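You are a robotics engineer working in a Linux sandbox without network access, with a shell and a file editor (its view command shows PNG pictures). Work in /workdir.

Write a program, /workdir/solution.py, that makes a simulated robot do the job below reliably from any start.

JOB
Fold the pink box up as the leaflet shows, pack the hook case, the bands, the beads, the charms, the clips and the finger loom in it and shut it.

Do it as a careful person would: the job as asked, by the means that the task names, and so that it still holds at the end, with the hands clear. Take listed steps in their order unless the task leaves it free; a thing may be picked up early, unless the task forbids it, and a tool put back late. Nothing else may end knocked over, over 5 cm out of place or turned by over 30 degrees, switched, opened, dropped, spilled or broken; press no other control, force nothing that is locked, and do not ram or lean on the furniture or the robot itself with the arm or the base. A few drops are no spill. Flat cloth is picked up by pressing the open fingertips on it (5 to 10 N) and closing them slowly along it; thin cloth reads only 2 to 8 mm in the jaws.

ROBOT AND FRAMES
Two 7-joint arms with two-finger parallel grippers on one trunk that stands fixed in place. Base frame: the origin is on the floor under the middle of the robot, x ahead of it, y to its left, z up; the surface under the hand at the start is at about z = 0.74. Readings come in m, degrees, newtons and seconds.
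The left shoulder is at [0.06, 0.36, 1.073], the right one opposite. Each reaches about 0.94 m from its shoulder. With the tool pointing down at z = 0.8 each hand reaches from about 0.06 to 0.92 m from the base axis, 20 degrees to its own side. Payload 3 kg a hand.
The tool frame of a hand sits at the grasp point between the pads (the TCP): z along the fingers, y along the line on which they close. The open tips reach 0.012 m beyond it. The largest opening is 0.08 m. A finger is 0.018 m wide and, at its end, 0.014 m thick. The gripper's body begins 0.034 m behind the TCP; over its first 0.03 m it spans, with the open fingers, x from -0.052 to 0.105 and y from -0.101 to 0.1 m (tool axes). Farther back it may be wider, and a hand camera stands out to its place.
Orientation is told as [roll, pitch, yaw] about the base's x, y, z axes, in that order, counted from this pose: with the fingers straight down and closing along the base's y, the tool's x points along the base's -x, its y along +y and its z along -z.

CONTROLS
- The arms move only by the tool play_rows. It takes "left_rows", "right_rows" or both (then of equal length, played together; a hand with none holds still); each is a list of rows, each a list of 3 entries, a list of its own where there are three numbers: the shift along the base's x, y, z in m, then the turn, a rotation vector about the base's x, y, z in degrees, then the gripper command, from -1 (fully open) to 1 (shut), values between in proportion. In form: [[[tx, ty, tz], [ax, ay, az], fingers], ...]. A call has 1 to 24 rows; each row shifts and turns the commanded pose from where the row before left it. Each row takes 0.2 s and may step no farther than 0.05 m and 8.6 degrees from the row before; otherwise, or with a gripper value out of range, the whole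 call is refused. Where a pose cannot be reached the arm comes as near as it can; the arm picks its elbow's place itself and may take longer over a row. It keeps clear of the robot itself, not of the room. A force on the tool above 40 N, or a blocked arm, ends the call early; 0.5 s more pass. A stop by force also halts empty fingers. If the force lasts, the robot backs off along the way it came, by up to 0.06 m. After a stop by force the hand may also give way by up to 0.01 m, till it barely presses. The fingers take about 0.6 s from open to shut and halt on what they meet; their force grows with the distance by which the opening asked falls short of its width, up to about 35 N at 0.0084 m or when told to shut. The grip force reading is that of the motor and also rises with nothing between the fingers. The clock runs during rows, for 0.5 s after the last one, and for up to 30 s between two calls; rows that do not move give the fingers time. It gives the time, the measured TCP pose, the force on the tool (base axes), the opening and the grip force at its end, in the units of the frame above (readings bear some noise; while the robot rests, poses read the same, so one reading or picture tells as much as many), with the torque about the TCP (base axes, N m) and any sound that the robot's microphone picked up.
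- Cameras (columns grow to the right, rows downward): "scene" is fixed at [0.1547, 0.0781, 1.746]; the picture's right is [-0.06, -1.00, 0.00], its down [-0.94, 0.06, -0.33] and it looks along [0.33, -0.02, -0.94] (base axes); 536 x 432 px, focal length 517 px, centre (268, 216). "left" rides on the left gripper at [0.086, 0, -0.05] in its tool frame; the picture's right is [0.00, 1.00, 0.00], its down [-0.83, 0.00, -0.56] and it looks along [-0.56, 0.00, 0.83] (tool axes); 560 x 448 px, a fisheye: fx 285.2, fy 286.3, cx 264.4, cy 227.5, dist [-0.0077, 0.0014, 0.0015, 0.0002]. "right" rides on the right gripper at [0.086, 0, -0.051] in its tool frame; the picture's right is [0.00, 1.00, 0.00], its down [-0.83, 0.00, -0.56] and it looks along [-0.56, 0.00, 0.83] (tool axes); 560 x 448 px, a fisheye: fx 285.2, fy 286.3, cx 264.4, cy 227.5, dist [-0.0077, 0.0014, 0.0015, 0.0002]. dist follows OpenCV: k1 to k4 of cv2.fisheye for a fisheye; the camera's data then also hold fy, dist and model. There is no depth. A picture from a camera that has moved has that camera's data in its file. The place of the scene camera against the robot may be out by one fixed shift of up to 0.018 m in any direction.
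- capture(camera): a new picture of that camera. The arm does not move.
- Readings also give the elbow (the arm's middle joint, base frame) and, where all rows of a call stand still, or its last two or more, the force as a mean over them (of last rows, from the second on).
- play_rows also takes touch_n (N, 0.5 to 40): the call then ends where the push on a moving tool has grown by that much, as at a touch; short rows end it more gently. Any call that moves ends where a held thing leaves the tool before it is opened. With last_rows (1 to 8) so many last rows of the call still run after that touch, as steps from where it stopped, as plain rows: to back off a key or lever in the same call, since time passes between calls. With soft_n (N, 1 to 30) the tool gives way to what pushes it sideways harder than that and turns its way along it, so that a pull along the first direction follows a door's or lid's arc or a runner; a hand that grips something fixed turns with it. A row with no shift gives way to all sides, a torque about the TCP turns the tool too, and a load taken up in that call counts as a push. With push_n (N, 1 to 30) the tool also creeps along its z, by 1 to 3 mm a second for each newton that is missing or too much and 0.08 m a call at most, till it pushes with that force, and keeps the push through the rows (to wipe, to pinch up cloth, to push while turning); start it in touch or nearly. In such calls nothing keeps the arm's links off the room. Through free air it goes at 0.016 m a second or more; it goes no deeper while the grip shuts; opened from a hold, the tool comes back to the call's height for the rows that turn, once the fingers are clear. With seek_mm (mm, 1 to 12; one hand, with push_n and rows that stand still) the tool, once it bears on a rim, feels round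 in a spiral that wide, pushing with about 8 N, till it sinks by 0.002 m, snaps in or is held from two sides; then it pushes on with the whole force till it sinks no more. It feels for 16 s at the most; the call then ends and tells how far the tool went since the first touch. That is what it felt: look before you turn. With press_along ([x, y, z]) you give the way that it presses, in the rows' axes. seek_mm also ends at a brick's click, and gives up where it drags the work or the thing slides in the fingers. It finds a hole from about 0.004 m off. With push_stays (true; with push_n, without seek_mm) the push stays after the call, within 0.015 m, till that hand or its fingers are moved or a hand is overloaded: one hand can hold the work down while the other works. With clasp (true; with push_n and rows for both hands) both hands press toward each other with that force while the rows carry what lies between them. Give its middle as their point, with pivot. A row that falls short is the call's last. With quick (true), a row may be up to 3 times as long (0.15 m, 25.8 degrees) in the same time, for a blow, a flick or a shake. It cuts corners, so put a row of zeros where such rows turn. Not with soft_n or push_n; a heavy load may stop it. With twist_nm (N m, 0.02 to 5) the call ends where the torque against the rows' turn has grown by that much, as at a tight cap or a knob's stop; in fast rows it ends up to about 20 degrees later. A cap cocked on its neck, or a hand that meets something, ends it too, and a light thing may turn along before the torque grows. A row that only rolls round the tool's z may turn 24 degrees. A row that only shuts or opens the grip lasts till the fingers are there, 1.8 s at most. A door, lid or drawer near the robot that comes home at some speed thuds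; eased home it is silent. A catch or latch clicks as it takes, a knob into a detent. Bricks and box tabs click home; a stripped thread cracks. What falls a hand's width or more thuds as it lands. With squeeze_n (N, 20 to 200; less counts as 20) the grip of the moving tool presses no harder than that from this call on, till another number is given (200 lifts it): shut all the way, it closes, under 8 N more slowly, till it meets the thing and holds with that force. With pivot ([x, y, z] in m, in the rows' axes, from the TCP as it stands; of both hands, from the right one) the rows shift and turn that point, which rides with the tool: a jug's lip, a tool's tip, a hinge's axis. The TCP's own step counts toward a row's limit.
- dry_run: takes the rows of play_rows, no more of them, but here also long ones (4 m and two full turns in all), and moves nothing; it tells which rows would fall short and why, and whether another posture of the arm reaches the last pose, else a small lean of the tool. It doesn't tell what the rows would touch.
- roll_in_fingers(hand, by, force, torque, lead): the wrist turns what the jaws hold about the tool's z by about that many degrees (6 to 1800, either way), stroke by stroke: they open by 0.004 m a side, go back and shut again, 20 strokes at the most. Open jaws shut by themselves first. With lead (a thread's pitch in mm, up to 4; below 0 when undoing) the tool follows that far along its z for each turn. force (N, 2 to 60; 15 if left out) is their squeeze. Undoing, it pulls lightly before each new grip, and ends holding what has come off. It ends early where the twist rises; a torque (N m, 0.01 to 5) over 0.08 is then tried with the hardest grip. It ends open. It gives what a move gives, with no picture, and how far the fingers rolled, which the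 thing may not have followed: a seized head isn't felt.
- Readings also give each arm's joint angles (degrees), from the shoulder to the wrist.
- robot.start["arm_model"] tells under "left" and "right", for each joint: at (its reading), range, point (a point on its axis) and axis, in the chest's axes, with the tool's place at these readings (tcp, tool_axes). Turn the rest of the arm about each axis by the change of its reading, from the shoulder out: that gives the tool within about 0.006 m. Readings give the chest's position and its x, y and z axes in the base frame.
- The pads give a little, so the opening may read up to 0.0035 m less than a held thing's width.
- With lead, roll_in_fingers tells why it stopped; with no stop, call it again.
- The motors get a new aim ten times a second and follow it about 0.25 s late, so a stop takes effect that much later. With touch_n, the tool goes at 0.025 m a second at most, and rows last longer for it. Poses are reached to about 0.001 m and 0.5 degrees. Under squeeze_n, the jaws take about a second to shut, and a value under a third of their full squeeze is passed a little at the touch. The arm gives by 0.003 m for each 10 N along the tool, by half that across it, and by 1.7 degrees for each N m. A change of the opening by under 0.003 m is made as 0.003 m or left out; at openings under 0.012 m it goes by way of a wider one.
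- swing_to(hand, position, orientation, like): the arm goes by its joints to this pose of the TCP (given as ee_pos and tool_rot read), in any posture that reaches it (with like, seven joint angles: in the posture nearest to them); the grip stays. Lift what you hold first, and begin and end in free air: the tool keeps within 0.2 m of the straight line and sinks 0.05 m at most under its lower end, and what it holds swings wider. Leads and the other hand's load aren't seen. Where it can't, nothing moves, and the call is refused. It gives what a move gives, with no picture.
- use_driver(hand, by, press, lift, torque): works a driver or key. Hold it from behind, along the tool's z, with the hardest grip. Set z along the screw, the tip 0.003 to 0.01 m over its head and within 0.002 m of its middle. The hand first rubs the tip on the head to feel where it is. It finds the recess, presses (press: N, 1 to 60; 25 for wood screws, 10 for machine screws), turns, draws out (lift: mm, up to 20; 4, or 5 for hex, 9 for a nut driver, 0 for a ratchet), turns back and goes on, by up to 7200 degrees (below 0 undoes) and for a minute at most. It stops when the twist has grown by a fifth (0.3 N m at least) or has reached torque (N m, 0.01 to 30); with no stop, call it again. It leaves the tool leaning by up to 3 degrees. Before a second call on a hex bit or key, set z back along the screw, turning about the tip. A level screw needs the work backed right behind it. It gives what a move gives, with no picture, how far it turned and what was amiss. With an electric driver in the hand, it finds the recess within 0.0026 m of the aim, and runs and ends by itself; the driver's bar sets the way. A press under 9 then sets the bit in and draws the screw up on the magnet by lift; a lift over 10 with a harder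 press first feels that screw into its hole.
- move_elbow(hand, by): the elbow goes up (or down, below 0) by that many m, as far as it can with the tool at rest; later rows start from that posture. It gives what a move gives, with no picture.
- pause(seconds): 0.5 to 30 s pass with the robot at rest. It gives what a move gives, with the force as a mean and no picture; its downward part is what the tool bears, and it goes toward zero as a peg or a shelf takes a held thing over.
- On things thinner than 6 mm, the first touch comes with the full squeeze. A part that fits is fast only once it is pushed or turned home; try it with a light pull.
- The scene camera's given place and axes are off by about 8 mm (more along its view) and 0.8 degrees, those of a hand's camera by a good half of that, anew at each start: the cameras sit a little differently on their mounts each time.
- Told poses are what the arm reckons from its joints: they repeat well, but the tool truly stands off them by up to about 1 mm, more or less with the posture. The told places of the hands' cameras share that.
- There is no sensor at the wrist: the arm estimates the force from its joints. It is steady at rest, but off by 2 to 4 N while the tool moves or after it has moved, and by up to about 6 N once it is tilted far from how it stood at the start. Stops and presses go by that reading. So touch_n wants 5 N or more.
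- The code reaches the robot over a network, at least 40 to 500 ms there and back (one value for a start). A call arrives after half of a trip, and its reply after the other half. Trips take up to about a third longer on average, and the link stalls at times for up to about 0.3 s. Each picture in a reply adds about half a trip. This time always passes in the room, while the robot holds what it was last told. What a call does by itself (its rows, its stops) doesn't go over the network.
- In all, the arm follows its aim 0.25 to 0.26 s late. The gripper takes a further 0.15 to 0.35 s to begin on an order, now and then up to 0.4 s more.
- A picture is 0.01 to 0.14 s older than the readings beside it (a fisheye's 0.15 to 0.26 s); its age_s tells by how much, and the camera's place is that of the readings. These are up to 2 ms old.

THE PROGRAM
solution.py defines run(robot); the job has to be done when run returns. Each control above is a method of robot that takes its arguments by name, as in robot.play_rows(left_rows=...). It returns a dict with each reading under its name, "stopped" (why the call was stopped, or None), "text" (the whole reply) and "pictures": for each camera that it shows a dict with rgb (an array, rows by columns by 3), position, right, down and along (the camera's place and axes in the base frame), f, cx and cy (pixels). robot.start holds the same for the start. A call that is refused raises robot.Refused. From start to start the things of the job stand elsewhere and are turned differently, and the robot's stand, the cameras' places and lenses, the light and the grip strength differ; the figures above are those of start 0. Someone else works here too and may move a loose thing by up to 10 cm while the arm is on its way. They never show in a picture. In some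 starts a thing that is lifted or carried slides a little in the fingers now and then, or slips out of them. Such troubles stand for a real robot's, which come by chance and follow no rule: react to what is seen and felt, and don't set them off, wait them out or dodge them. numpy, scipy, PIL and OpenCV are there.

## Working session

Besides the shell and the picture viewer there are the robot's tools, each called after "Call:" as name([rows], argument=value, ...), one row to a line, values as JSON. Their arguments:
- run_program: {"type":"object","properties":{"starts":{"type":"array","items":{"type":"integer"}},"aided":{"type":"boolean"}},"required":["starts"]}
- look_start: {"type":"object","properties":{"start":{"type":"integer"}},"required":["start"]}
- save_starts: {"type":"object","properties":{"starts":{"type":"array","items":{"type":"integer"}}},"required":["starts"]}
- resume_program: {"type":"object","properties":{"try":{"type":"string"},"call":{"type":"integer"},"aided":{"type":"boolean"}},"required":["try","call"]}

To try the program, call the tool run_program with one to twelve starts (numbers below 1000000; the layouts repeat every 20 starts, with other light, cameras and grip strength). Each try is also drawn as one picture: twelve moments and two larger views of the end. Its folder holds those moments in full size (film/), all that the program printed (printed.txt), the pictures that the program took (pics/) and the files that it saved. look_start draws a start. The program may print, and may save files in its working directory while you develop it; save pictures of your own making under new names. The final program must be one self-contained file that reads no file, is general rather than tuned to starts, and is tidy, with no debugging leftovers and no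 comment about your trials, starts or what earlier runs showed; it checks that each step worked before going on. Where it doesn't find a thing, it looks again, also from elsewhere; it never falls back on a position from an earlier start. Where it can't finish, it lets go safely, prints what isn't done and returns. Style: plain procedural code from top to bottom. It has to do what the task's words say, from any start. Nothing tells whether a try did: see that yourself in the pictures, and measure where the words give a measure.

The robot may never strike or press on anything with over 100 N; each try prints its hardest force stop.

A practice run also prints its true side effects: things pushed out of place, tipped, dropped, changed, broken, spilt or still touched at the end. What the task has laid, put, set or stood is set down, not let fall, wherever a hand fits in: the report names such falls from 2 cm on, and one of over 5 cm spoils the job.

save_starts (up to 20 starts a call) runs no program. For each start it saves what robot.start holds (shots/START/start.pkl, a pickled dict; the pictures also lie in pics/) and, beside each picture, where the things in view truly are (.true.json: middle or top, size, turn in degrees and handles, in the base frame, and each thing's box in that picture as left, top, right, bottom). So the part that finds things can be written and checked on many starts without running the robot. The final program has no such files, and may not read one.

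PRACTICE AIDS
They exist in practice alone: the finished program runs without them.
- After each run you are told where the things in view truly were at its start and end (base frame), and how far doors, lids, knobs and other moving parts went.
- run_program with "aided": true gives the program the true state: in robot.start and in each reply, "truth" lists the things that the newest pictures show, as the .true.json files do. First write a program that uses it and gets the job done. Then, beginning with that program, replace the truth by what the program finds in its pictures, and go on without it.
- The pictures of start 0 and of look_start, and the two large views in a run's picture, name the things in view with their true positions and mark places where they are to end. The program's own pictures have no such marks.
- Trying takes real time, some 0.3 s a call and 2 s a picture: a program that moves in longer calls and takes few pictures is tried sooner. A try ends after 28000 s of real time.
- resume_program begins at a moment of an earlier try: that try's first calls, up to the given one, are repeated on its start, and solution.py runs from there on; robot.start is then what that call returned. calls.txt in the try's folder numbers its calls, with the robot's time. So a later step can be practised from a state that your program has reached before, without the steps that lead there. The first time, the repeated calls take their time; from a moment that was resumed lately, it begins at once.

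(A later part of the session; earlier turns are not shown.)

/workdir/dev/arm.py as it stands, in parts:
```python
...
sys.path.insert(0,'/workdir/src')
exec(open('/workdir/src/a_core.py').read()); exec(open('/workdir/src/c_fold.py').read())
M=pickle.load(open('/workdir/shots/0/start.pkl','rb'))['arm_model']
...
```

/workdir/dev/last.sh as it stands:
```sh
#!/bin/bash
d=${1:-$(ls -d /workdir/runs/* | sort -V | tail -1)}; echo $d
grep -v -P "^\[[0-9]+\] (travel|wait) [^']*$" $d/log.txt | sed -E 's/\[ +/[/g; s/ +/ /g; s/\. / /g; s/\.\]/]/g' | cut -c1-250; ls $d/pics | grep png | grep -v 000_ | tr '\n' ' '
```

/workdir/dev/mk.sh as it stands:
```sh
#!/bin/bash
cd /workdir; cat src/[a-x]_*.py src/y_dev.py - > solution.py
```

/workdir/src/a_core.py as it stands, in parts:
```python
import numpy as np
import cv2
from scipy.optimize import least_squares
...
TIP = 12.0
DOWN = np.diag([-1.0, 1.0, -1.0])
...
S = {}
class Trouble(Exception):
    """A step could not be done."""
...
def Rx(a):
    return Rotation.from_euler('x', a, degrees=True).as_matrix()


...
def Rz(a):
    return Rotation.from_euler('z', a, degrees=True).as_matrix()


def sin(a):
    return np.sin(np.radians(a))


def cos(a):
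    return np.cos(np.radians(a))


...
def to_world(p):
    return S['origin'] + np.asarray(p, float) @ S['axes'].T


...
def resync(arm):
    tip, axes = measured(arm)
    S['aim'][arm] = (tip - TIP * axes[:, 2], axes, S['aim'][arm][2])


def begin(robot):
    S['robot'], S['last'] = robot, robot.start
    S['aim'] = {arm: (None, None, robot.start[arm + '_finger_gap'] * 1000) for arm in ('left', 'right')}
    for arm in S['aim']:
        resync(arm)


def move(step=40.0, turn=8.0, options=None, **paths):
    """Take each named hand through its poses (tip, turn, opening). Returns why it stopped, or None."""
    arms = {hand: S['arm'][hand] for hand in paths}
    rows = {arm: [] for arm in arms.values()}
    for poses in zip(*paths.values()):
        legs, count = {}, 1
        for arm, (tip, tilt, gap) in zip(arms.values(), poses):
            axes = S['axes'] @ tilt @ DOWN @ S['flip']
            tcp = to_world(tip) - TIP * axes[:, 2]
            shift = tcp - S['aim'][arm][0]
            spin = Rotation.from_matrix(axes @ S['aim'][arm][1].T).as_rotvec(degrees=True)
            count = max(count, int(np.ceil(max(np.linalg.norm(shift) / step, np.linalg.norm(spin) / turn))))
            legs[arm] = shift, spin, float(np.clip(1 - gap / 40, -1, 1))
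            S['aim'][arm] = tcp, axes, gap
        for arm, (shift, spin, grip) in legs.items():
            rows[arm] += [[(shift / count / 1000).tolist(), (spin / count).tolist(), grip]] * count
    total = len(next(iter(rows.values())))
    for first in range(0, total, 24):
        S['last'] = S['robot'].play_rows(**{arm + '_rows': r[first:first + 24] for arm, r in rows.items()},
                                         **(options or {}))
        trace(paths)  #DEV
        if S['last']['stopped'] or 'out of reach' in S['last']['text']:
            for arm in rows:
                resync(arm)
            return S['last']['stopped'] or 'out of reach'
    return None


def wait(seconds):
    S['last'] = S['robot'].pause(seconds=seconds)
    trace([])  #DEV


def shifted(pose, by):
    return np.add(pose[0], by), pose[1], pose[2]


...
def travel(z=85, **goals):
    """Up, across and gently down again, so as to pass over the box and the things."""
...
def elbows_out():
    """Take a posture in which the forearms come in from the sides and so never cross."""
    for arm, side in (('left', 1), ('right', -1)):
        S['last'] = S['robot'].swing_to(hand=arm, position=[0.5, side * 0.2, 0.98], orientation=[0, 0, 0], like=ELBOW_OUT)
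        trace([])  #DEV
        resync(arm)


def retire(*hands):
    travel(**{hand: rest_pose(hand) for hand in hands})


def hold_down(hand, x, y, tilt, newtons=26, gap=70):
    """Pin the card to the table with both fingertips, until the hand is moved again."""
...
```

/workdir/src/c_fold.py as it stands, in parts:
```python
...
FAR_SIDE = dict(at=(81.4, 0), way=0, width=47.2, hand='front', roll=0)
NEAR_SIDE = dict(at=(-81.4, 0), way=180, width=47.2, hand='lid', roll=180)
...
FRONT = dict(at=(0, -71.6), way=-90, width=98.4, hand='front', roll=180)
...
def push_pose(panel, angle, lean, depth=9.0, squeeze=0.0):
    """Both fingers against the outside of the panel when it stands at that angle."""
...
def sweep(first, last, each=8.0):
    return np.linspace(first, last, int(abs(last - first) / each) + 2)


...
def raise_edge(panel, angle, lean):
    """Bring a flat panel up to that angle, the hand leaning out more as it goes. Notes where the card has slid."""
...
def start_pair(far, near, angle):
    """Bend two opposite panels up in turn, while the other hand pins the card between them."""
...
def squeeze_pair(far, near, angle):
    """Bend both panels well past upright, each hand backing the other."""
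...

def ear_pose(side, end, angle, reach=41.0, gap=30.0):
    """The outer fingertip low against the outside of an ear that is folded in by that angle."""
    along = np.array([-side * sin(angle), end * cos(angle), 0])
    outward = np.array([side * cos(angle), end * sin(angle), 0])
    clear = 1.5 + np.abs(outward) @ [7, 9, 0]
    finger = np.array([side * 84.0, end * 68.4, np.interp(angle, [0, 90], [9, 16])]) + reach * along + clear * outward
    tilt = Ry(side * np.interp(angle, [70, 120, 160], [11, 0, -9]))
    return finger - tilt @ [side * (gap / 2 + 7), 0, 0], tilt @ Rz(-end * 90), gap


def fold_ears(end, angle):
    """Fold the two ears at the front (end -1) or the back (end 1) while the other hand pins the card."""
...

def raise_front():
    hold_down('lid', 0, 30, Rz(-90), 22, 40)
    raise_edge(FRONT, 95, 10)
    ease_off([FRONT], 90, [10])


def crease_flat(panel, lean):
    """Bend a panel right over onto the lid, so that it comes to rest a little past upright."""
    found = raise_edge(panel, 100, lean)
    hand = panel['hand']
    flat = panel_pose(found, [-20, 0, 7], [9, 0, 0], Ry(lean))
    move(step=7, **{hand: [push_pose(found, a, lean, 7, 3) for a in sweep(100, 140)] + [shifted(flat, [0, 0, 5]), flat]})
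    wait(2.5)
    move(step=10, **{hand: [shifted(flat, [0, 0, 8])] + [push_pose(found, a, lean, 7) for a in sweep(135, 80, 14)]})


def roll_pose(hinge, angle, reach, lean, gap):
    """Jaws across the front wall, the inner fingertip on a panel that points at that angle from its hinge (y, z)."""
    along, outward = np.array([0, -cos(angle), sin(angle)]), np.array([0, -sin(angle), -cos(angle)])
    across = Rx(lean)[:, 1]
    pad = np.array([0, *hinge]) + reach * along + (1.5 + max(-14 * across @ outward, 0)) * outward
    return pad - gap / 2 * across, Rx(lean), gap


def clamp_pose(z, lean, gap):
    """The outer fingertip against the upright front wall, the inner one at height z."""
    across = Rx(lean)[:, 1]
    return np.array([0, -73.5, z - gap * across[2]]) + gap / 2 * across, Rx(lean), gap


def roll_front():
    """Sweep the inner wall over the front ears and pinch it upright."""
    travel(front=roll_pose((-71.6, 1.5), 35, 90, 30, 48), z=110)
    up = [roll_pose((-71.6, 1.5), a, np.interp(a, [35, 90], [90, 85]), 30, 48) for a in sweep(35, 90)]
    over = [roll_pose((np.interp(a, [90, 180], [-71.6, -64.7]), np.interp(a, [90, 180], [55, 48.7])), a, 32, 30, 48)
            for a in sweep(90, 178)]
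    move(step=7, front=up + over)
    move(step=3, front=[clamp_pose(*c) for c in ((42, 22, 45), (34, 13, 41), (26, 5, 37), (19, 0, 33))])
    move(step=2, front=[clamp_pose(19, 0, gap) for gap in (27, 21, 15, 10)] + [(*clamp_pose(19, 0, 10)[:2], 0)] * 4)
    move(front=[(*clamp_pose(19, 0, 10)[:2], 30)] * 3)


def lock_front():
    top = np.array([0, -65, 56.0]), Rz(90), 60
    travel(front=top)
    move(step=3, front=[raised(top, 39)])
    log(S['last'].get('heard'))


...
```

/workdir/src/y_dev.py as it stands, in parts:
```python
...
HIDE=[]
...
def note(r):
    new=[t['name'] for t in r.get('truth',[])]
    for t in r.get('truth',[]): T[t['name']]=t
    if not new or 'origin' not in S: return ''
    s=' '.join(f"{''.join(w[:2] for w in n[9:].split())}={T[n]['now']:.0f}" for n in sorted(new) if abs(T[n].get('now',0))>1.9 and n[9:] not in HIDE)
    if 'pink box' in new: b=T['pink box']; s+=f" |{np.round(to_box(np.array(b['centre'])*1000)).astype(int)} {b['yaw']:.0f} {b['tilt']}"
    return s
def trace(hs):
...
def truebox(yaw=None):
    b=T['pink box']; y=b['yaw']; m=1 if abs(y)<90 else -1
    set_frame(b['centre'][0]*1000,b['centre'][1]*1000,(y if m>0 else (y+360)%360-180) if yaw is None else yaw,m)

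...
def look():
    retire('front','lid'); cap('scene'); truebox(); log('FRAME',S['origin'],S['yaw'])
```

```bash
cd /workdir; python3 - <<'E'
s=open('src/c_fold.py').read()
a=s.index("def roll_front"); b=s.index("def lock_front")
s=s[:a]+'''def roll_front():
    """Sweep the inner wall over the front ears and pinch it upright."""
    up = [roll_pose((-71.6, 1.5), a, 79, np.interp(a, [38, 70], [22, 30]), 48) for a in sweep(38, 90)]
    over = [roll_pose((np.interp(a, [90, 180], [-71.6, -64.7]), np.interp(a, [90, 180], [55, 48.7])), a, 24, 30, 48)
            for a in sweep(90, 178)]
    travel(front=shifted(up[0], [0, -24, 0]), z=110)
    move(step=9, front=up)
    move(step=6, front=over[:6])
    move(step=6, front=over[6:])
    for c in ((42, 22, 39), (34, 13, 36), (26, 5, 33), (19, 0, 29)):
        if move(step=3, front=[clamp_pose(*c)]): raise Trouble('x')
    move(step=2, front=[clamp_pose(19, 0, gap) for gap in (24, 19, 14, 10)] + [(*clamp_pose(19, 0, 10)[:2], 0)] * 4)
    move(front=[(*clamp_pose(19, 0, 10)[:2], 30)] * 3)


'''+s[b:]
open('src/c_fold.py','w').write(s)
E
dev/mk.sh <<'E'
def run(robot):
    begin(robot); note(robot.start); truebox()
    elbows_out()
    start_pair(FAR_SIDE,NEAR_SIDE,105); squeeze_pair(FAR_SIDE,NEAR_SIDE,153)
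    look(); fold_ears(1,162)
    look(); fold_ears(-1,125)
    look(); raise_front()
    retire('front','lid'); hold_down('lid',0,165,Rx(-8)@Rz(-90),24)
    roll_front(); lock_front(); look()
E
```

```text
(no output)
```

Call:
run_program(starts=[0,9], aided=true)

```text
start 0: the program ran to its end; ended at 244 s after 101 calls; force stops 0; side effects: none; picture: runs/044_start0/film.png
truly, at the start (base frame, m): pink box middle [0.547, -0.035, 0.741], turned -3.0 degrees; hook case middle [0.468, -0.328, 0.748], turned 177.0 degrees; pink box inside top [0.547, -0.034, 0.743], turned -3.0 degrees; bands middle [0.43, 0.358, 0.75], turned -51.0 degrees; beads middle [0.73, 0.337, 0.75], turned 147.0 degrees; charms middle [0.5, 0.336, 0.75], turned 171.0 degrees; clips middle [0.497, -0.255, 0.748], turned -115.0 degrees; finger loom middle [0.58, -0.271, 0.751], turned -18.0 degrees; pink box wall top middle [0.54, -0.157, 0.741], turned to -0.0 degrees (shut 90.0, open 0.0); pink box inner wall middle [0.538, -0.184, 0.741], turned to 0.0 degrees (shut 90.0, open 0.0); pink box front wall middle [0.541, -0.13, 0.741], turned to -0.0 degrees (shut 90.0, open 0.0); pink box lid flap middle [0.563, 0.235, 0.741], turned to 0.0 degrees (shut 90.0, open 0.0); pink box left front ear middle [0.436, -0.126, 0.741], turned to -0.0 degrees (shut 90.0, open 0.0); pink box right front ear middle [0.646, -0.139, 0.741], turned to -0.0 degrees (shut 90.0, open 0.0); pink box lid middle [0.558, 0.15, 0.741], turned to 0.0 degrees (shut 90.0, open 0.0); pink box left side middle [0.442, -0.029, 0.741], turned to -0.0 degrees (shut 90.0, open 0.0)
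truly, at the end (base frame, m): pink box middle [0.549, -0.035, 0.742], turned -3.0 degrees; hook case middle [0.468, -0.328, 0.748], turned 177.0 degrees; pink box inside top [0.549, -0.033, 0.743], turned -3.0 degrees; bands middle [0.43, 0.358, 0.75], turned -51.0 degrees; beads middle [0.73, 0.337, 0.75], turned 147.0 degrees; charms middle [0.5, 0.336, 0.75], turned 171.0 degrees; clips middle [0.497, -0.255, 0.748], turned -115.0 degrees; finger loom middle [0.58, -0.271, 0.751], turned -18.0 degrees; pink box wall top middle [0.544, -0.128, 0.784], turned to 85.1 degrees (shut 90.0, open 0.0); pink box lid flap middle [0.564, 0.236, 0.742], turned to 0.1 degrees (shut 90.0, open 0.0); pink box inner wall middle [0.545, -0.106, 0.799], turned to 1.6 degrees (shut 90.0, open 0.0); pink box front wall middle [0.545, -0.119, 0.762], turned to 58.1 degrees (shut 90.0, open 0.0); pink box left front ear middle [0.491, -0.095, 0.767], turned to 99.4 degrees (shut 90.0, open 0.0); pink box right front ear middle [0.601, -0.101, 0.767], turned to 99.4 degrees (shut 90.0, open 0.0); pink box lid middle [0.559, 0.15, 0.742], turned to 0.0 degrees (shut 90.0, open 0.0); pink box left lid wing middle [0.465, 0.158, 0.742], turned to 0.2 degrees (shut 90.0, open 0.0)
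truly, parts that move: pink box wall top turns from 90 (shut) to 0 (open) degrees: -0 at the start, -0.2 to 150.1 on the way, 85.1 at the end; pink box inner wall turns from 90 (shut) to 0 (open) degrees: 0 at the start, -2.5 to 10 on the way, 1.6 at the end; pink box front wall turns from 90 (shut) to 0 (open) degrees: -0 at the start, -0 to 109.2 on the way, 58.1 at the end; pink box lid flap turns from 90 (shut) to 0 (open) degrees: 0 at the start, 0 to 0.1 on the way, 0.1 at the end; pink box left front ear turns from 90 (shut) to 0 (open) degrees: -0 at the start, -23.6 to 171.7 on the way, 99.4 at the end; pink box right front ear turns from 90 (shut) to 0 (open) degrees: -0 at the start, -16.9 to 171.6 on the way, 99.4 at the end; pink box lid turns from 90 (shut) to 0 (open) degrees: 0 at the start, 0 to 1.2 on the way, 0 at the end; pink box left side turns from 90 (shut) to 0 (open) degrees: -0 at the start, -0 to 146.5 on the way, 78.8 at the end

start 9: the program ran to its end; ended at 223 s after 101 calls; force stops 0; side effects: none; picture: runs/044_start9/film.png
truly, at the start (base frame, m): pink box middle [0.469, 0.052, 0.741], turned 2.0 degrees; hook case middle [0.499, -0.255, 0.748], turned -94.0 degrees; pink box inside top [0.469, 0.053, 0.743], turned 2.0 degrees; bands middle [0.357, 0.463, 0.75], turned 56.0 degrees; beads middle [0.456, 0.556, 0.75], turned 76.0 degrees; charms middle [0.464, 0.417, 0.75], turned -15.0 degrees; clips middle [0.311, -0.136, 0.748], turned -26.0 degrees; finger loom middle [0.425, -0.198, 0.751], turned -59.0 degrees; pink box lid flap middle [0.459, 0.322, 0.741], turned to 0.0 degrees (shut 90.0, open 0.0); pink box right front ear middle [0.577, -0.042, 0.741], turned to -0.0 degrees (shut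 90.0, open 0.0); pink box left lid wing middle [0.367, 0.236, 0.741], turned to 0.0 degrees (shut 90.0, open 0.0); pink box lid middle [0.462, 0.237, 0.741], turned to -0.0 degrees (shut 90.0, open 0.0); pink box right side middle [0.574, 0.055, 0.741], turned to -0.0 degrees (shut 90.0, open 0.0); pink box front wall middle [0.472, -0.044, 0.741], turned to -0.0 degrees (shut 90.0, open 0.0); pink box wall top middle [0.473, -0.07, 0.741], turned to -0.0 degrees (shut 90.0, open 0.0); pink box inner wall middle [0.474, -0.097, 0.741], turned to 0.0 degrees (shut 90.0, open 0.0)
truly, at the end (base frame, m): pink box middle [0.473, 0.054, 0.742], turned 2.0 degrees; hook case middle [0.499, -0.255, 0.748], turned -94.0 degrees; pink box inside top [0.473, 0.056, 0.743], turned 2.0 degrees; bands middle [0.357, 0.463, 0.75], turned 56.0 degrees; beads middle [0.456, 0.556, 0.75], turned 76.0 degrees; charms middle [0.464, 0.417, 0.75], turned -15.0 degrees; clips middle [0.311, -0.136, 0.748], turned -26.0 degrees; finger loom middle [0.425, -0.198, 0.751], turned -59.0 degrees; pink box wall top middle [0.476, -0.04, 0.783], turned to 83.3 degrees (shut 90.0, open 0.0); pink box lid flap middle [0.463, 0.324, 0.742], turned to 0.1 degrees (shut 90.0, open 0.0); pink box inner wall middle [0.475, -0.019, 0.8], turned to 1.5 degrees (shut 90.0, open 0.0); pink box front wall middle [0.475, -0.03, 0.761], turned to 57.5 degrees (shut 90.0, open 0.0); pink box left front ear middle [0.42, -0.011, 0.767], turned to 99.2 degrees (shut 90.0, open 0.0); pink box right front ear middle [0.529, -0.008, 0.767], turned to 99.2 degrees (shut 90.0, open 0.0); pink box lid middle [0.466, 0.239, 0.742], turned to 0.0 degrees (shut 90.0, open 0.0); pink box left lid wing middle [0.371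, 0.239, 0.742], turned to 0.2 degrees (shut 90.0, open 0.0)
truly, parts that move: pink box lid flap turns from 90 (shut) to 0 (open) degrees: 0 at the start, 0 to 0.1 on the way, 0.1 at the end; pink box right front ear turns from 90 (shut) to 0 (open) degrees: -0 at the start, -22.2 to 171.5 on the way, 99.2 at the end; pink box left lid wing turns from 90 (shut) to 0 (open) degrees: 0 at the start, 0 to 0.2 on the way, 0.2 at the end; pink box lid turns from 90 (shut) to 0 (open) degrees: -0 at the start, -0.1 to 0.9 on the way, 0 at the end; pink box right side turns from 90 (shut) to 0 (open) degrees: -0 at the start, -0 to 146 on the way, 76.6 at the end; pink box front wall turns from 90 (shut) to 0 (open) degrees: -0 at the start, -0 to 107.4 on the way, 57.5 at the end; pink box wall top turns from 90 (shut) to 0 (open) degrees: -0 at the start, -0.3 to 149.9 on the way, 83.3 at the end; pink box inner wall turns from 90 (shut) to 0 (open) degrees: 0 at the start, 0 to 9.9 on the way, 1.5 at the end
```

```bash
cd /workdir; for s in 0 9; do dev/last.sh runs/044_start$s | grep -v -E "catch_edge|hold_down|carry|nudge|grip|^[0-9.]+$|elbows|FRAME" | cut -c1-170; done
```

```text
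runs/044_start0
[13] raise_edge f[78.4 -0 38 ] F[4 1 1] g20 risi=104 |[-2 -2 1] -4 0
[14] ease_off f[129.1 -0.4 33.8] F[0 1 1] g20 risi=52 |[-2 -2 1] -4 0
[27] raise_edge l[-80.3 -0.8 38.5] F[-4 0 0] g20 lesi=101 risi=52 |[4 -1 1] -4 0
[28] ease_off l[-131 0.2 34.1] F[1 0 -1] g20 lesi=50 risi=52 |[4 -1 1] -4 0
[31] squeeze_pair f[59.7 0.4 22.8] F[8 0 9] g20 l[-61.2 -0.4 23.9] F[-11 7 16] g20 lebaea=-5 lefrea=-5 lesi=141 ribaea=-4 rifrea=-4 risi=140 |[1 0 1] -3 0
[33] ease_off f[104.3 0.2 31.7] F[-2 0 -1] g20 l[-111.8 0.6 47.2] F[1 1 -1] g20 lebaea=-10 lefrea=-10 lesi=87 ribaea=-5 rifrea=-5 risi=85 |[1 0 1] -3 0
[35] cap scene lefrea=-10 rifrea=-5 |[1 0 1] -3 0
[42] fold_ears l[37.9 32.8 13.9] F[-1 2 0] g30 lefrea=-10 ribaea=160 rifrea=-5 risi=77 |[0 0 2] -3 0
[44] fold_ears l[29.9 97.2 19.2] F[1 0 0] g30 lefrea=-10 ribaea=92 rifrea=-5 |[0 0 2] -3 0
[47] fold_ears l[-40.2 33 13.3] F[3 1 1] g30 lebaea=163 lesi=80 ribaea=92 rifrea=-5 |[0 1 2] -3 0
[49] fold_ears l[-31.5 98.1 18.6] F[1 -1 0] g30 lebaea=94 ribaea=92 rifrea=-5 |[0 1 2] -3 0
[51] cap scene lefrea=-10 rifrea=-5 |[0 1 2] -3 0
[58] fold_ears f[20.8 -55.9 17.2] F[1 -1 -1] g30 rifrea=132 risi=84 |[0 -1 2] -3 0
[60] fold_ears f[39.1 -105 18.2] F[0 0 1] g30 rifrea=75 |[0 -1 2] -3 0
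[63] fold_ears f[-20.9 -55.6 16.8] F[2 -2 0] g30 lefrea=132 lesi=87 rifrea=75 |[0 -1 2] -3 0
[65] fold_ears f[-39.1 -104.5 18.2] F[0 0 0] g30 lefrea=75 rifrea=75 |[0 -1 2] -3 0
[67] cap scene lefrea=75 rifrea=75 |[0 -1 2] -3 0
[79] raise_edge f[0.8 -73.4 90.9] F[1 -3 0] g20 frwa=88 inwa=6 lebaea=94 lesi=79 ribaea=92 risi=77 wato=7 |[2 1 1] -3 0
[80] ease_off f[0.7 -166 62.4] F[1 1 -2] g20 frwa=42 lebaea=94 lesi=79 ribaea=92 risi=77 |[2 1 1] -3 0
[88] roll_front f[0.7 -107.3 68.3] F[3 -4 0] g48 bawa=4 frwa=81 inwa=2 lefrea=87 rifrea=87 wato=2 |[1 1 9] -3 5
[89] roll_front f[0.8 -82.8 64.5] F[1 -6 1] g48 bawa=5 frwa=95 inwa=9 lefrea=112 rifrea=110 wato=12 |[1 1 8] -3 5
[90] roll_front f[1.2 -64.3 41.1] F[2 -7 6] g48 frwa=106 inwa=10 lefrea=150 rifrea=151 wato=44 |[1 1 1] -3 0
[91] roll_front f[1.4 -56.3 39.1] F[1 -7 8] g39 frwa=108 inwa=7 lefrea=158 rifrea=158 wato=66 |[1 1 1] -3 0
[92] roll_front f[1.3 -56.1 33.2] F[2 -1 7] g36 frwa=109 inwa=8 lefrea=168 rifrea=168 wato=93 |[1 1 1] -3 0
[93] roll_front f[0.2 -56.3 25.6] F[2 1 4] g34 frwa=107 inwa=7 lefrea=172 rifrea=172 wato=116 |[1 1 1] -3 0
[94] roll_front f[0.6 -55.2 24.3] F[1 4 12] g29 frwa=105 inwa=6 lefrea=171 rifrea=171 wato=122 |[1 1 1] -3 0
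[95] roll_front f[0.6 -65.1 23.2] F[3 7 8] g18 frwa=87 inwa=-2 lefrea=166 rifrea=166 wato=150 |[1 1 1] -3 0
[96] roll_front f[0.5 -64.9 25 ] F[0 1 -1] g30 frwa=79 inwa=4 lefrea=162 rifrea=162 wato=135 |[1 1 2] -3 0
[99] lock_front f[0.5 -63.1 50.3] F[0 1 28] g60 frwa=60 inwa=7 lefrea=121 rifrea=122 wato=103 |[1 1 1] -3 0
None
[101] cap scene frwa=58 lefrea=99 rifrea=99 wato=85 |[1 0 2] -3 0
048_scene.png 070_scene.png 090_scene.png 130_scene.png 
runs/044_start9
[13] raise_edge f[77.7 0.1 38.5] F[4 2 0] g20 risi=105 |[-3 -2 1] 2 0
[14] ease_off f[128.6 -0.3 34.6] F[0 1 -1] g20 risi=52 |[-2 -2 1] 2 0
[27] raise_edge l[-79.3 -0.9 38.8] F[-1 1 2] g20 lesi=103 risi=51 |[3 0 1] 2 0
[28] ease_off l[-130.8 0 34.4] F[1 2 1] g20 lesi=50 risi=51 |[3 0 1] 2 0
[31] squeeze_pair f[61 0.9 23.5] F[10 1 13] g20 l[-60.8 -0.5 23.9] F[-10 4 18] g20 lebaea=-5 lefrea=-5 lesi=141 ribaea=-5 rifrea=-5 risi=140 |[1 1 1] 2 0
[33] ease_off f[104.7 0.8 32.7] F[1 1 1] g20 l[-111.2 -0.1 46.3] F[1 2 1] g20 lebaea=-11 lefrea=-10 lesi=87 ribaea=-9 rifrea=-8 risi=86 |[1 1 1] 2 0
[35] cap scene lefrea=-10 rifrea=-8 |[1 1 1] 2 0
[42] fold_ears l[38.4 32.5 13.2] F[0 1 1] g30 lefrea=-10 ribaea=160 rifrea=-8 risi=79 |[0 0 2] 2 0
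[44] fold_ears l[29.6 96.9 18.3] F[0 1 0] g30 lefrea=-10 ribaea=92 rifrea=-8 |[0 0 2] 2 0
[47] fold_ears l[-40.3 32.9 12.8] F[0 2 3] g30 lebaea=163 lesi=79 ribaea=92 rifrea=-8 |[0 0 2] 2 0
[49] fold_ears l[-31.6 97.5 18.3] F[0 1 1] g30 lebaea=93 ribaea=92 rifrea=-8 |[0 0 2] 2 0
[51] cap scene lefrea=-10 rifrea=-8 |[0 0 2] 2 0
[58] fold_ears f[21.1 -54.1 16.4] F[1 0 0] g30 rifrea=131 risi=81 |[0 0 2] 2 0
[60] fold_ears f[39.2 -103.4 18.5] F[-1 1 1] g30 rifrea=74 |[1 0 2] 2 0
[63] fold_ears f[-20.8 -54.3 17.4] F[1 0 0] g30 lefrea=134 lesi=85 rifrea=74 |[1 0 2] 2 0
[65] fold_ears f[-39.2 -103.5 18.7] F[0 1 -1] g30 lefrea=75 |[1 0 2] 2 0
[67] cap scene lefrea=75 rifrea=74 |[1 0 2] 2 0
[79] raise_edge f[-0.6 -70.8 91.2] F[0 -1 1] g20 frwa=81 inwa=8 lebaea=93 lefrea=87 lesi=78 ribaea=92 wato=23 |[1 1 1] 2 0
[80] ease_off f[-0.2 -164.9 62.6] F[1 1 0] g20 frwa=38 lebaea=93 lesi=78 ribaea=92 risi=77 wato=12 |[2 1 1] 2 0
[88] roll_front f[0.2 -106.6 68.1] F[1 -1 2] g48 bawa=4 frwa=78 inwa=2 lefrea=86 rifrea=86 wato=15 |[1 1 9] 2 5
[89] roll_front f[-0.1 -81.1 63.8] F[1 -3 3] g48 bawa=6 frwa=94 inwa=6 lefrea=106 rifrea=104 wato=23 |[1 1 8] 2 6
[90] roll_front f[0.2 -62.9 41.9] F[1 -4 9] g49 frwa=105 inwa=10 lefrea=147 rifrea=149 wato=51 |[1 1 1] 2 0
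[91] roll_front f[0.5 -55.6 39.8] F[-1 -3 11] g39 frwa=107 inwa=7 lefrea=161 rifrea=161 wato=71 |[1 1 1] 2 0
[92] roll_front f[-0.5 -55 32 ] F[-1 2 6] g36 frwa=107 inwa=7 lefrea=169 rifrea=169 wato=99 |[1 1 1] 2 0
[93] roll_front f[-0.2 -55.6 25.9] F[0 3 4] g33 frwa=107 inwa=8 lefrea=172 rifrea=172 wato=118 |[1 1 1] 2 0
[94] roll_front f[-0.2 -54.7 24.9] F[0 6 14] g30 frwa=105 inwa=6 lefrea=171 rifrea=171 wato=122 |[1 1 1] 2 0
[95] roll_front f[-0.5 -64.2 21.3] F[0 8 3] g20 frwa=84 lefrea=165 rifrea=165 wato=150 |[1 1 2] 2 0
[96] roll_front f[-0.5 -64.2 23.8] F[-2 2 1] g30 frwa=79 inwa=5 lefrea=162 rifrea=162 wato=137 |[1 1 1] 2 0
[99] lock_front f[-0.6 -62.5 51.4] F[-3 0 30] g60 frwa=60 inwa=8 lefrea=123 rifrea=124 wato=103 |[1 1 1] 2 0
None
[101] cap scene frwa=58 lefrea=99 rifrea=99 wato=83 |[2 1 2] 2 0
046_scene.png 068_scene.png 088_scene.png 128_scene.png 
```

```bash
cd /workdir; python3 - <<'E'
s=open('src/c_fold.py').read()
a=s.index("def raise_front"); b=s.index("def crease_flat")
s=s[:a]+'''def wall_top(front):
    """Where the front wall's upper crease is (y, z) when the wall stands at that angle."""
    return -71.6 - 47.2 * cos(front), 1.5 + 47.2 * sin(front)


def over_pose(found, front, total, lean):
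    """Both fingers on the inner wall, a little above the wall's top."""
    y, z = wall_top(front)
    rest = dict(found, at=(0, y + found['at'][1] + 71.6), width=51.2)
    return shifted(push_pose(rest, total, lean, 20), [0, 0, z - 1.5])


def raise_front():
    """Raise the front wall and bend its top over the ears."""
    hold_down('lid', 0, 30, Rx(-8) @ Rz(-90), 24, 40)
    found = raise_edge(FRONT, 80, 12)
    move(step=7, front=[over_pose(found, 78, 78, 15)])
    move(step=7, front=[over_pose(found, np.interp(a, [78, 110], [78, 90]), a, np.interp(a, [78, 130, 165], [15, 25, 15]))
                        for a in sweep(85, 166)])
    wait(2)
    move(step=12, front=[over_pose(found, *at, 20) for at in ((78, 140), (66, 116), (54, 92), (42, 75))])


'''+s[b:]
a=s.index("def roll_front"); b=s.index("def lock_front")
s=s[:a]+'''def roll_front():
    """Sweep the inner wall down over the front ears and pinch it upright."""
    over = [roll_pose(wall_top(np.interp(a, [80, 165], [46, 90])), a, 35, 30, 48) for a in sweep(80, 178)]
    travel(front=shifted(over[0], [0, -10, 0]), z=110)
    move(step=7, front=over[:8])
    move(step=6, front=over[8:])
    for c in ((42, 22, 42), (34, 13, 38), (26, 5, 34), (19, 0, 30)):
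        if move(step=3, front=[clamp_pose(*c)]): raise Trouble('x')
    move(step=2, front=[clamp_pose(19, 0, gap) for gap in (24, 19, 14, 10)] + [(*clamp_pose(19, 0, 10)[:2], 0)] * 4)
    move(front=[(*clamp_pose(19, 0, 10)[:2], 30)] * 3)


'''+s[b:]
open('src/c_fold.py','w').write(s)
E
dev/mk.sh <<'E'
def run(robot):
    begin(robot); note(robot.start); truebox(); HIDE.extend(['left back ear','right back ear'])
    for a in ('left','right'): S['aim'][a]=S['aim'][a][:2]+(0,)
    raise_front()
    look(); hold_down('lid',0,165,Rx(-8)@Rz(-90),24)
    roll_front(); lock_front(); look()
E
```

```text
(no output)
```

Call:
resume_program(try="runs/044_start0", call=67, aided=true)

```text
start 0: the program crashed; ended at 230 s after 28 calls; force stops 0; side effects: kit box front is still touched; kit box inner is still touched; kit box lid is still touched; picture: runs/045_start0/film.png
truly, at the start (base frame, m): pink box middle [0.547, -0.035, 0.741], turned -3.0 degrees; hook case middle [0.468, -0.328, 0.748], turned 177.0 degrees; pink box inside top [0.547, -0.034, 0.743], turned -3.0 degrees; bands middle [0.43, 0.358, 0.75], turned -51.0 degrees; beads middle [0.73, 0.337, 0.75], turned 147.0 degrees; charms middle [0.5, 0.336, 0.75], turned 171.0 degrees; clips middle [0.497, -0.255, 0.748], turned -115.0 degrees; finger loom middle [0.58, -0.271, 0.751], turned -18.0 degrees; pink box wall top middle [0.54, -0.157, 0.741], turned to -0.0 degrees (shut 90.0, open 0.0); pink box inner wall middle [0.538, -0.184, 0.741], turned to 0.0 degrees (shut 90.0, open 0.0); pink box front wall middle [0.541, -0.13, 0.741], turned to -0.0 degrees (shut 90.0, open 0.0); pink box lid flap middle [0.563, 0.235, 0.741], turned to 0.0 degrees (shut 90.0,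 open 0.0); pink box left front ear middle [0.436, -0.126, 0.741], turned to -0.0 degrees (shut 90.0, open 0.0); pink box right front ear middle [0.646, -0.139, 0.741], turned to -0.0 degrees (shut 90.0, open 0.0); pink box lid middle [0.558, 0.15, 0.741], turned to 0.0 degrees (shut 90.0, open 0.0); pink box left side middle [0.442, -0.029, 0.741], turned to -0.0 degrees (shut 90.0, open 0.0)
truly, at the end (base frame, m): pink box middle [0.549, -0.033, 0.741], turned -3.0 degrees; hook case middle [0.468, -0.328, 0.748], turned 177.0 degrees; pink box inside top [0.549, -0.031, 0.743], turned -3.0 degrees; bands middle [0.43, 0.358, 0.75], turned -51.0 degrees; beads middle [0.73, 0.337, 0.75], turned 147.0 degrees; charms middle [0.5, 0.336, 0.75], turned 171.0 degrees; clips middle [0.497, -0.255, 0.748], turned -115.0 degrees; finger loom middle [0.58, -0.271, 0.751], turned -18.0 degrees; pink box wall top middle [0.545, -0.102, 0.791], turned to 51.6 degrees (shut 90.0, open 0.0); pink box inner wall middle [0.547, -0.079, 0.782], turned to 65.5 degrees (shut 90.0, open 0.0); pink box lid middle [0.56, 0.152, 0.741], turned to 0.0 degrees (shut 90.0, open 0.0); pink box front wall middle [0.545, -0.105, 0.765], turned to 89.6 degrees (shut 90.0, open 0.0); pink box right front ear middle [0.6, -0.103, 0.768], turned to 92.9 degrees (shut 90.0, open 0.0); pink box left front ear middle [0.491, -0.097, 0.768], turned to 92.9 degrees (shut 90.0, open 0.0); pink box back wall middle [0.555, 0.062, 0.741], turned to -0.0 degrees (shut 90.0, open 0.0); pink box left lid wing middle [0.465, 0.16, 0.742], turned to 0.2 degrees (shut 90.0, open 0.0)
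truly, parts that move: pink box wall top turns from 90 (shut) to 0 (open) degrees: -0 at the start, -0.2 to 55.5 on the way, 51.6 at the end; pink box inner wall turns from 90 (shut) to 0 (open) degrees: 0 at the start, 0 to 65.5 on the way, 65.5 at the end; pink box front wall turns from 90 (shut) to 0 (open) degrees: -0 at the start, -0 to 92.7 on the way, 89.6 at the end; pink box lid flap turns from 90 (shut) to 0 (open) degrees: 0 at the start, 0 to 0.1 on the way, 0.1 at the end; pink box left front ear turns from 90 (shut) to 0 (open) degrees: -0 at the start, -23.6 to 132.2 on the way, 92.9 at the end; pink box right front ear turns from 90 (shut) to 0 (open) degrees: -0 at the start, -16.9 to 132.4 on the way, 92.9 at the end; pink box lid turns from 90 (shut) to 0 (open) degrees: 0 at the start, -0.1 to 0.1 on the way, 0 at the end; pink box left side turns from 90 (shut) to 0 (open) degrees: -0 at the start, -0 to 146.5 on the way, 80.7 at the end
Traceback (most recent call last):
  File "solution.py", line 484, in run
    roll_front(); lock_front(); look()
    ~~~~~~~~~~^^
  File "solution.py", line 385, in roll_front
    if move(step=3, front=[clamp_pose(*c)]): raise Trouble('x')
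                                             ^^^^^^^^^^^^^^^^^^
<run_path>.Trouble: x
```

```bash
cd /workdir; dev/last.sh | grep -v -E "hold_down|carry|nudge|grip|^[0-9.]+$|elbows|FRAME" | cut -c1-170
```

```text
/workdir/runs/045_start0
[7] catch_edge f[0.2 -186.5 0.6] F[1 0 0] g20 lesi=86 risi=80 |[0 0 1] -3 0
[8] catch_edge f[0.6 -180.4 0.7] F[-1 -17 5] g19 lesi=86 risi=80 |[0 0 1] -3 0
[9] catch_edge f[1.8 -179.3 6.6] F[2 -14 0] g20 lesi=86 risi=80 wato=2 |[1 1 1] -3 0
[10] catch_edge f[1.5 -179.1 8.4] F[3 -13 0] g20 inwa=3 lesi=86 risi=80 wato=3 |[1 1 1] -3 0
[11] catch_edge f[0.6 -175.5 10 ] F[2 -13 1] g20 frwa=3 inwa=6 lesi=86 risi=80 wato=6 |[1 2 1] -3 0
[12] raise_edge f[-0.2 -94.7 89.8] F[2 -4 0] g20 frwa=66 inwa=8 lesi=79 risi=77 wato=21 |[1 2 1] -3 0
[13] raise_front f[-0.7 -95 75.6] F[3 0 0] g20 frwa=69 inwa=6 lefrea=84 rifrea=84 wato=18 |[1 2 1] -3 0
[14] raise_front f[-0.4 -46.8 58.9] F[-1 -4 7] g20 frwa=93 inwa=14 lefrea=106 rifrea=106 wato=54 |[1 1 1] -3 0
[16] raise_front f[-0.8 -121.4 60 ] F[2 1 0] g20 frwa=50 lefrea=80 rifrea=80 wato=29 |[1 1 1] -3 0
[18] cap scene frwa=50 lefrea=80 rifrea=80 wato=28 |[1 1 1] -3 0
[25] roll_front f[-1.1 -85.5 64.8] F[1 -4 0] g48 frwa=86 inwa=3 lefrea=89 rifrea=89 wato=36 |[0 0 2] -3 1
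[26] roll_front f[-0.5 -57.7 42.5] F[4 -4 4] g48 frwa=91 inwa=53 lefrea=96 rifrea=96 wato=34 |[0 0 1] -3 0
[27] roll_front f[-1.1 -53.3 37.1] F[2 -2 3] g42 frwa=91 inwa=54 lefrea=96 rifrea=96 wato=49 |[0 0 1] -3 0
[28] roll_front f[-0.5 -54.2 33.9] F[2 -2 3] g38 ['stopped in row 2 (right hand): the held thing left the tool; the commanded pose is now the measured one'] frwa=90 inwa=
091_scene.png 112_scene.png 
```

```bash
cd /workdir; python3 - <<'E'
s=open('src/a_core.py').read()
a=s.index("def move("); b=s.index("def wait(")
s=s[:a]+'''def move(step=40.0, turn=8.0, options=None, carrying=False, **paths):
    """Take each named hand through its poses (tip, turn, opening). Returns why it stopped, or None."""
    arms = {hand: S['arm'][hand] for hand in paths}
    rows, leg_of_row = {arm: [] for arm in arms.values()}, []
    for leg, poses in enumerate(zip(*paths.values())):
        legs, count = {}, 1
        for arm, (tip, tilt, gap) in zip(arms.values(), poses):
            axes = S['axes'] @ tilt @ DOWN @ S['flip']
            tcp = to_world(tip) - TIP * axes[:, 2]
            shift = tcp - S['aim'][arm][0]
            spin = Rotation.from_matrix(axes @ S['aim'][arm][1].T).as_rotvec(degrees=True)
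            count = max(count, int(np.ceil(max(np.linalg.norm(shift) / step, np.linalg.norm(spin) / turn))))
            legs[arm] = shift, spin, float(np.clip(1 - gap / 40, -1, 1))
            S['aim'][arm] = tcp, axes, gap
        for arm, (shift, spin, fingers) in legs.items():
            rows[arm] += [[(shift / count / 1000).tolist(), (spin / count).tolist(), fingers]] * count
        leg_of_row += [leg] * count
    for first in range(0, len(leg_of_row), 24):
        S['last'] = S['robot'].play_rows(**{arm + '_rows': r[first:first + 24] for arm, r in rows.items()},
                                         **(options or {}))
        trace(paths)  #DEV
        stop = S['last']['stopped'] or ('out of reach' if 'out of reach' in S['last']['text'] else None)
        if stop:
            for arm in rows:
                resync(arm)
            if 'left the tool' in stop and not carrying:
                row = re.search(r'stopped in row (\\d+)', S['last']['text'])
                done = leg_of_row[min(first + (int(row[1]) - 1 if row else 0), len(leg_of_row) - 1)]
                return move(step, turn, options, **{hand: path[done:] for hand, path in paths.items()})
            return stop
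    return None


'''+s[b:]
s=s.replace("import numpy as np\n","import re\n\nimport numpy as np\n",1)
open('src/a_core.py','w').write(s)
s=open('src/c_fold.py').read()
a=s.index("def ear_pose")
s=s[:a]+'''def straighten_sides():
    sides = FAR_SIDE, NEAR_SIDE
    travel(**{p['hand']: push_pose(p, 70, 12, 9, -8) for p in sides})
    move(step=6, **{p['hand']: [push_pose(p, a, 12) for a in (72, 83, 95, 95)] + [push_pose(p, 72, 12)] for p in sides})


'''+s[a:]
open('src/c_fold.py','w').write(s)
E
dev/mk.sh <<'E'
def run(robot):
    begin(robot); note(robot.start); truebox()
    for a in ('left','right'): S['aim'][a]=S['aim'][a][:2]+(0,)
    fold_ears(-1,146); look()
    straighten_sides(); look()
    raise_front()
    look(); hold_down('lid',0,165,Rx(-8)@Rz(-90),24)
    roll_front(); lock_front(); look()
E
```

```text
(no output)
```

Call:
resume_program(try="runs/044_start0", call=51, aided=true)

```text
start 0: the program crashed; ended at 244 s after 49 calls; force stops 1, the hardest at 40 N; side effects: kit box front is still touched; kit box inner is still touched; kit box lid is still touched; picture: runs/046_start0/film.png
truly, at the start (base frame, m): pink box middle [0.547, -0.035, 0.741], turned -3.0 degrees; hook case middle [0.468, -0.328, 0.748], turned 177.0 degrees; pink box inside top [0.547, -0.034, 0.743], turned -3.0 degrees; bands middle [0.43, 0.358, 0.75], turned -51.0 degrees; beads middle [0.73, 0.337, 0.75], turned 147.0 degrees; charms middle [0.5, 0.336, 0.75], turned 171.0 degrees; clips middle [0.497, -0.255, 0.748], turned -115.0 degrees; finger loom middle [0.58, -0.271, 0.751], turned -18.0 degrees; pink box wall top middle [0.54, -0.157, 0.741], turned to -0.0 degrees (shut 90.0, open 0.0); pink box inner wall middle [0.538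, -0.184, 0.741], turned to 0.0 degrees (shut 90.0, open 0.0); pink box front wall middle [0.541, -0.13, 0.741], turned to -0.0 degrees (shut 90.0, open 0.0); pink box lid flap middle [0.563, 0.235, 0.741], turned to 0.0 degrees (shut 90.0, open 0.0); pink box left front ear middle [0.436, -0.126, 0.741], turned to -0.0 degrees (shut 90.0, open 0.0); pink box right front ear middle [0.646, -0.139, 0.741], turned to -0.0 degrees (shut 90.0, open 0.0); pink box lid middle [0.558, 0.15, 0.741], turned to 0.0 degrees (shut 90.0, open 0.0); pink box left side middle [0.442, -0.029, 0.741], turned to -0.0 degrees (shut 90.0, open 0.0)
truly, at the end (base frame, m): pink box middle [0.55, -0.033, 0.741], turned -3.0 degrees; hook case middle [0.468, -0.328, 0.748], turned 177.0 degrees; pink box inside top [0.55, -0.031, 0.743], turned -3.0 degrees; bands middle [0.43, 0.358, 0.75], turned -51.0 degrees; beads middle [0.73, 0.337, 0.75], turned 147.0 degrees; charms middle [0.5, 0.336, 0.75], turned 171.0 degrees; clips middle [0.497, -0.255, 0.748], turned -115.0 degrees; finger loom middle [0.58, -0.271, 0.751], turned -18.0 degrees; pink box wall top middle [0.547, -0.102, 0.789], turned to 75.0 degrees (shut 90.0, open 0.0); pink box inner wall middle [0.548, -0.077, 0.782], turned to 37.1 degrees (shut 90.0, open 0.0); pink box front wall middle [0.547, -0.105, 0.765], turned to 89.2 degrees (shut 90.0, open 0.0); pink box lid middle [0.559, 0.152, 0.741], turned to 0.0 degrees (shut 90.0, open 0.0); pink box right front ear middle [0.6, -0.102, 0.766], turned to 93.1 degrees (shut 90.0, open 0.0); pink box left front ear middle [0.493, -0.097, 0.766], turned to 93.1 degrees (shut 90.0, open 0.0); pink box back wall middle [0.555, 0.062, 0.741], turned to 0.0 degrees (shut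 90.0, open 0.0); pink box right lid wing middle [0.654, 0.151, 0.742], turned to 0.2 degrees (shut 90.0, open 0.0)
truly, parts that move: pink box wall top turns from 90 (shut) to 0 (open) degrees: -0 at the start, -0.2 to 75 on the way, 75 at the end; pink box inner wall turns from 90 (shut) to 0 (open) degrees: 0 at the start, 0 to 38.5 on the way, 37.1 at the end; pink box front wall turns from 90 (shut) to 0 (open) degrees: -0 at the start, -0 to 91.4 on the way, 89.2 at the end; pink box lid flap turns from 90 (shut) to 0 (open) degrees: 0 at the start, 0 to 0.1 on the way, 0.1 at the end; pink box left front ear turns from 90 (shut) to 0 (open) degrees: -0 at the start, -23.6 to 146.2 on the way, 93.1 at the end; pink box right front ear turns from 90 (shut) to 0 (open) degrees: -0 at the start, -16.9 to 147.8 on the way, 93.1 at the end; pink box lid turns from 90 (shut) to 0 (open) degrees: 0 at the start, -0.1 to 0.1 on the way, 0 at the end; pink box left side turns from 90 (shut) to 0 (open) degrees: -0 at the start, -0 to 146.5 on the way, 84.8 at the end
Traceback (most recent call last):
  File "solution.py", line 499, in run
    roll_front(); lock_front(); look()
    ~~~~~~~~~~^^
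  File "solution.py", line 398, in roll_front
    if move(step=3, front=[clamp_pose(*c)]): raise Trouble('x')
                                             ^^^^^^^^^^^^^^^^^^
<run_path>.Trouble: x
```

```bash
cd /workdir; dev/last.sh | grep -v -E "catch_edge|hold_down|carry|nudge|grip|^[0-9.]+$|elbows|FRAME" | cut -c1-170
```

```text
/workdir/runs/046_start0
[7] fold_ears f[29.2 -41.3 13.4] F[-1 -1 0] g30 rifrea=147 risi=77 |[0 -1 1] -3 0
[9] fold_ears f[34.2 -100.8 16.7] F[0 -2 0] g30 rifrea=85 |[0 -1 2] -3 0
[12] fold_ears f[-29 -41.2 12.4] F[3 -1 -1] g30 lefrea=146 lesi=79 rifrea=85 |[0 -1 2] -3 0
[14] fold_ears f[-34.5 -100.4 16.4] F[1 -1 -2] g30 lefrea=83 rifrea=85 |[0 -1 2] -3 0
[16] cap scene lefrea=83 rifrea=85 |[0 -1 2] -3 0
[19] straighten_sides f[104.3 1.1 34.1] F[1 -1 0] g20 l[-103.9 -1 36.1] F[1 2 0] g20 lebaea=94 lefrea=83 lesi=87 ribaea=92 rifrea=85 risi=86 |[1 0 2] -3 0
[21] cap scene lefrea=83 rifrea=85 |[1 0 2] -3 0
[33] raise_edge f[1 -95.9 87.1] F[1 -2 -1] g20 frwa=70 inwa=7 lebaea=94 lesi=85 ribaea=92 risi=85 wato=15 |[2 1 1] -3 0
[34] raise_front f[-0.1 -95.6 73.4] F[0 -3 -2] g20 frwa=72 inwa=5 lebaea=94 lefrea=87 ribaea=92 rifrea=87 wato=13 |[2 1 1] -3 0
[35] raise_front f[0.7 -49 56 ] F[2 -6 6] g20 frwa=91 inwa=10 lebaea=94 lefrea=101 ribaea=92 rifrea=102 wato=64 |[2 1 1] -3 0
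[37] raise_front f[0.4 -122 57.3] F[1 0 0] g20 frwa=50 lebaea=94 lefrea=83 ribaea=92 risi=84 wato=34 |[2 1 1] -3 0
[39] cap scene frwa=50 lefrea=83 rifrea=85 wato=34 |[1 1 1] -3 0
[46] roll_front f[0.3 -86.2 62.3] F[0 -5 0] g48 frwa=84 inwa=2 lefrea=88 rifrea=88 wato=41 |[0 0 2] -3 0
[47] roll_front f[0.7 -58.2 40.3] F[0 -4 7] g48 frwa=91 inwa=31 lefrea=98 rifrea=98 wato=58 |[0 0 1] -3 0
[48] roll_front f[0.5 -53.8 34.9] F[2 -5 5] g42 frwa=91 inwa=38 lefrea=96 rifrea=96 wato=66 |[0 0 1] -3 0
[49] roll_front f[0.4 -54.1 33.4] F[1 -2 0] g39 ['stopped in row 2 (right hand): the force on the tool passed its limit at 40 N (the readings are from after the stop); th
071_scene.png 091_scene.png 097_scene.png 118_scene.png 
```

```bash
cd /workdir; tail -3 runs/046_start0/log.txt | cut -c1-400; cat runs/046_start0/printed.txt | head; tail -2 runs/046_start0/joints.txt | cut -c1-900; ls runs/046_start0/film; grep -n "\[91\]" runs/043_start0/log.txt | cut -c1-400
```

```text
[47] roll_front f[  0.7 -58.2  40.3] F[ 0 -4  7] g48  frwa=91 inwa=31 lefrea=98 rifrea=98 wato=58 |[0 0 1] -3 0
[48] roll_front f[  0.5 -53.8  34.9] F[ 2 -5  5] g42  frwa=91 inwa=38 lefrea=96 rifrea=96 wato=66 |[0 0 1] -3 0
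[49] roll_front f[  0.4 -54.1  33.4] F[ 1 -2  0] g39 ['stopped in row 2 (right hand): the force on the tool passed its limit at 40 N (the readings are from after the stop); the commanded pose is now the measured one'] frwa=89 inwa=37 lefrea=93 rifrea=93 wato=75 |[0 1 1] -3 0
Traceback (most recent call last):
  File "solution.py", line 499, in run
    roll_front(); lock_front(); look()
    ~~~~~~~~~~^^
  File "solution.py", line 398, in roll_front
    if move(step=3, front=[clamp_pose(*c)]): raise Trouble('x')
{"time": 242.3, "left_ee_pos": [0.5598, 0.1317, 0.7558], "left_tool_rot": [0.0, -7.7, -92.9], "left_wrist_force": [-0.8, 4.2, 25.3], "left_wrist_torque": [0.13, 0.41, 0.18], "left_finger_gap": 0.0694, "left_gripper_force": 0.0, "left_joint angles": [-45.5, 73.9, 66.1, 119.5, -83.0, 54.6, -25.2], "left_elbow": [0.3328, 0.53, 1.1278], "right_ee_pos": [0.5474, -0.0923, 0.786], "right_tool_rot": [22.4, -0.3, -3.3], "right_wrist_force": [1.7, -4.8, 5.3], "right_wrist_torque": [0.3, 0.0, 0.22], "right_finger_gap": 0.0416, "right_gripper_force": 0.5, "right_joint angles": [-48.4, 75.0, 66.6, 123.6, -81.7, 40.9, 70.2], "right_elbow": [0.3249, -0.5438, 1.123], "right joints allow a turn about the tool's z of": [50.0, -270.0], "n": 48}
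{"time": 243.4, "left_ee_pos": [0.5597, 0.1321, 0.7563], "left_tool_rot": [0.0, -7.6, -92.8], "left_wrist_force": [0.3, 3.3, 1.7], "left_wrist_torque": [-0.15, 0.27, 0.15], "left_finger_gap": 0.0697, "left_gripper_force": 0.1, "left_joint angles": [-45.5, 73.6, 66.0, 119.6, -82.8, 54.5, -25.1], "left_elbow": [0.333, 0.5301, 1.1299], "right_ee_pos": [0.5474, -0.092, 0.7847], "right_tool_rot": [19.2, 0.0, -2.9], "right_wrist_force": [0.7, -2.4, 0.4], "right_wrist_torque": [0.13, 0.02, 0.19], "right_finger_gap": 0.0386, "right_gripper_force": 2.8, "right_joint angles": [-46.8, 73.5, 66.7, 123.0, -80.8, 43.4, 70.8], "right_elbow": [0.3291, -0.5359, 1.1319], "right joints allow a turn about the tool's z of": [50.0, -280.0], "n": 49}
00_0s.png
01_20s.png
02_39s.png
03_57s.png
04_79s.png
05_98s.png
06_117s.png
07_135s.png
08_163s.png
09_181s.png
10_216s.png
11_244s.png
94:[91] roll_front f[  2.5 -53.2  42.8] F[1 0 2] g37 ['stopped in row 6 (right hand): the force on the tool passed its limit at 47 N (the readings are from after the stop); the commanded pose is now the measured one'] frwa=90 inwa=75 lefrea=92 rifrea=92 wato=29 |[4 2 1] -3 0
```

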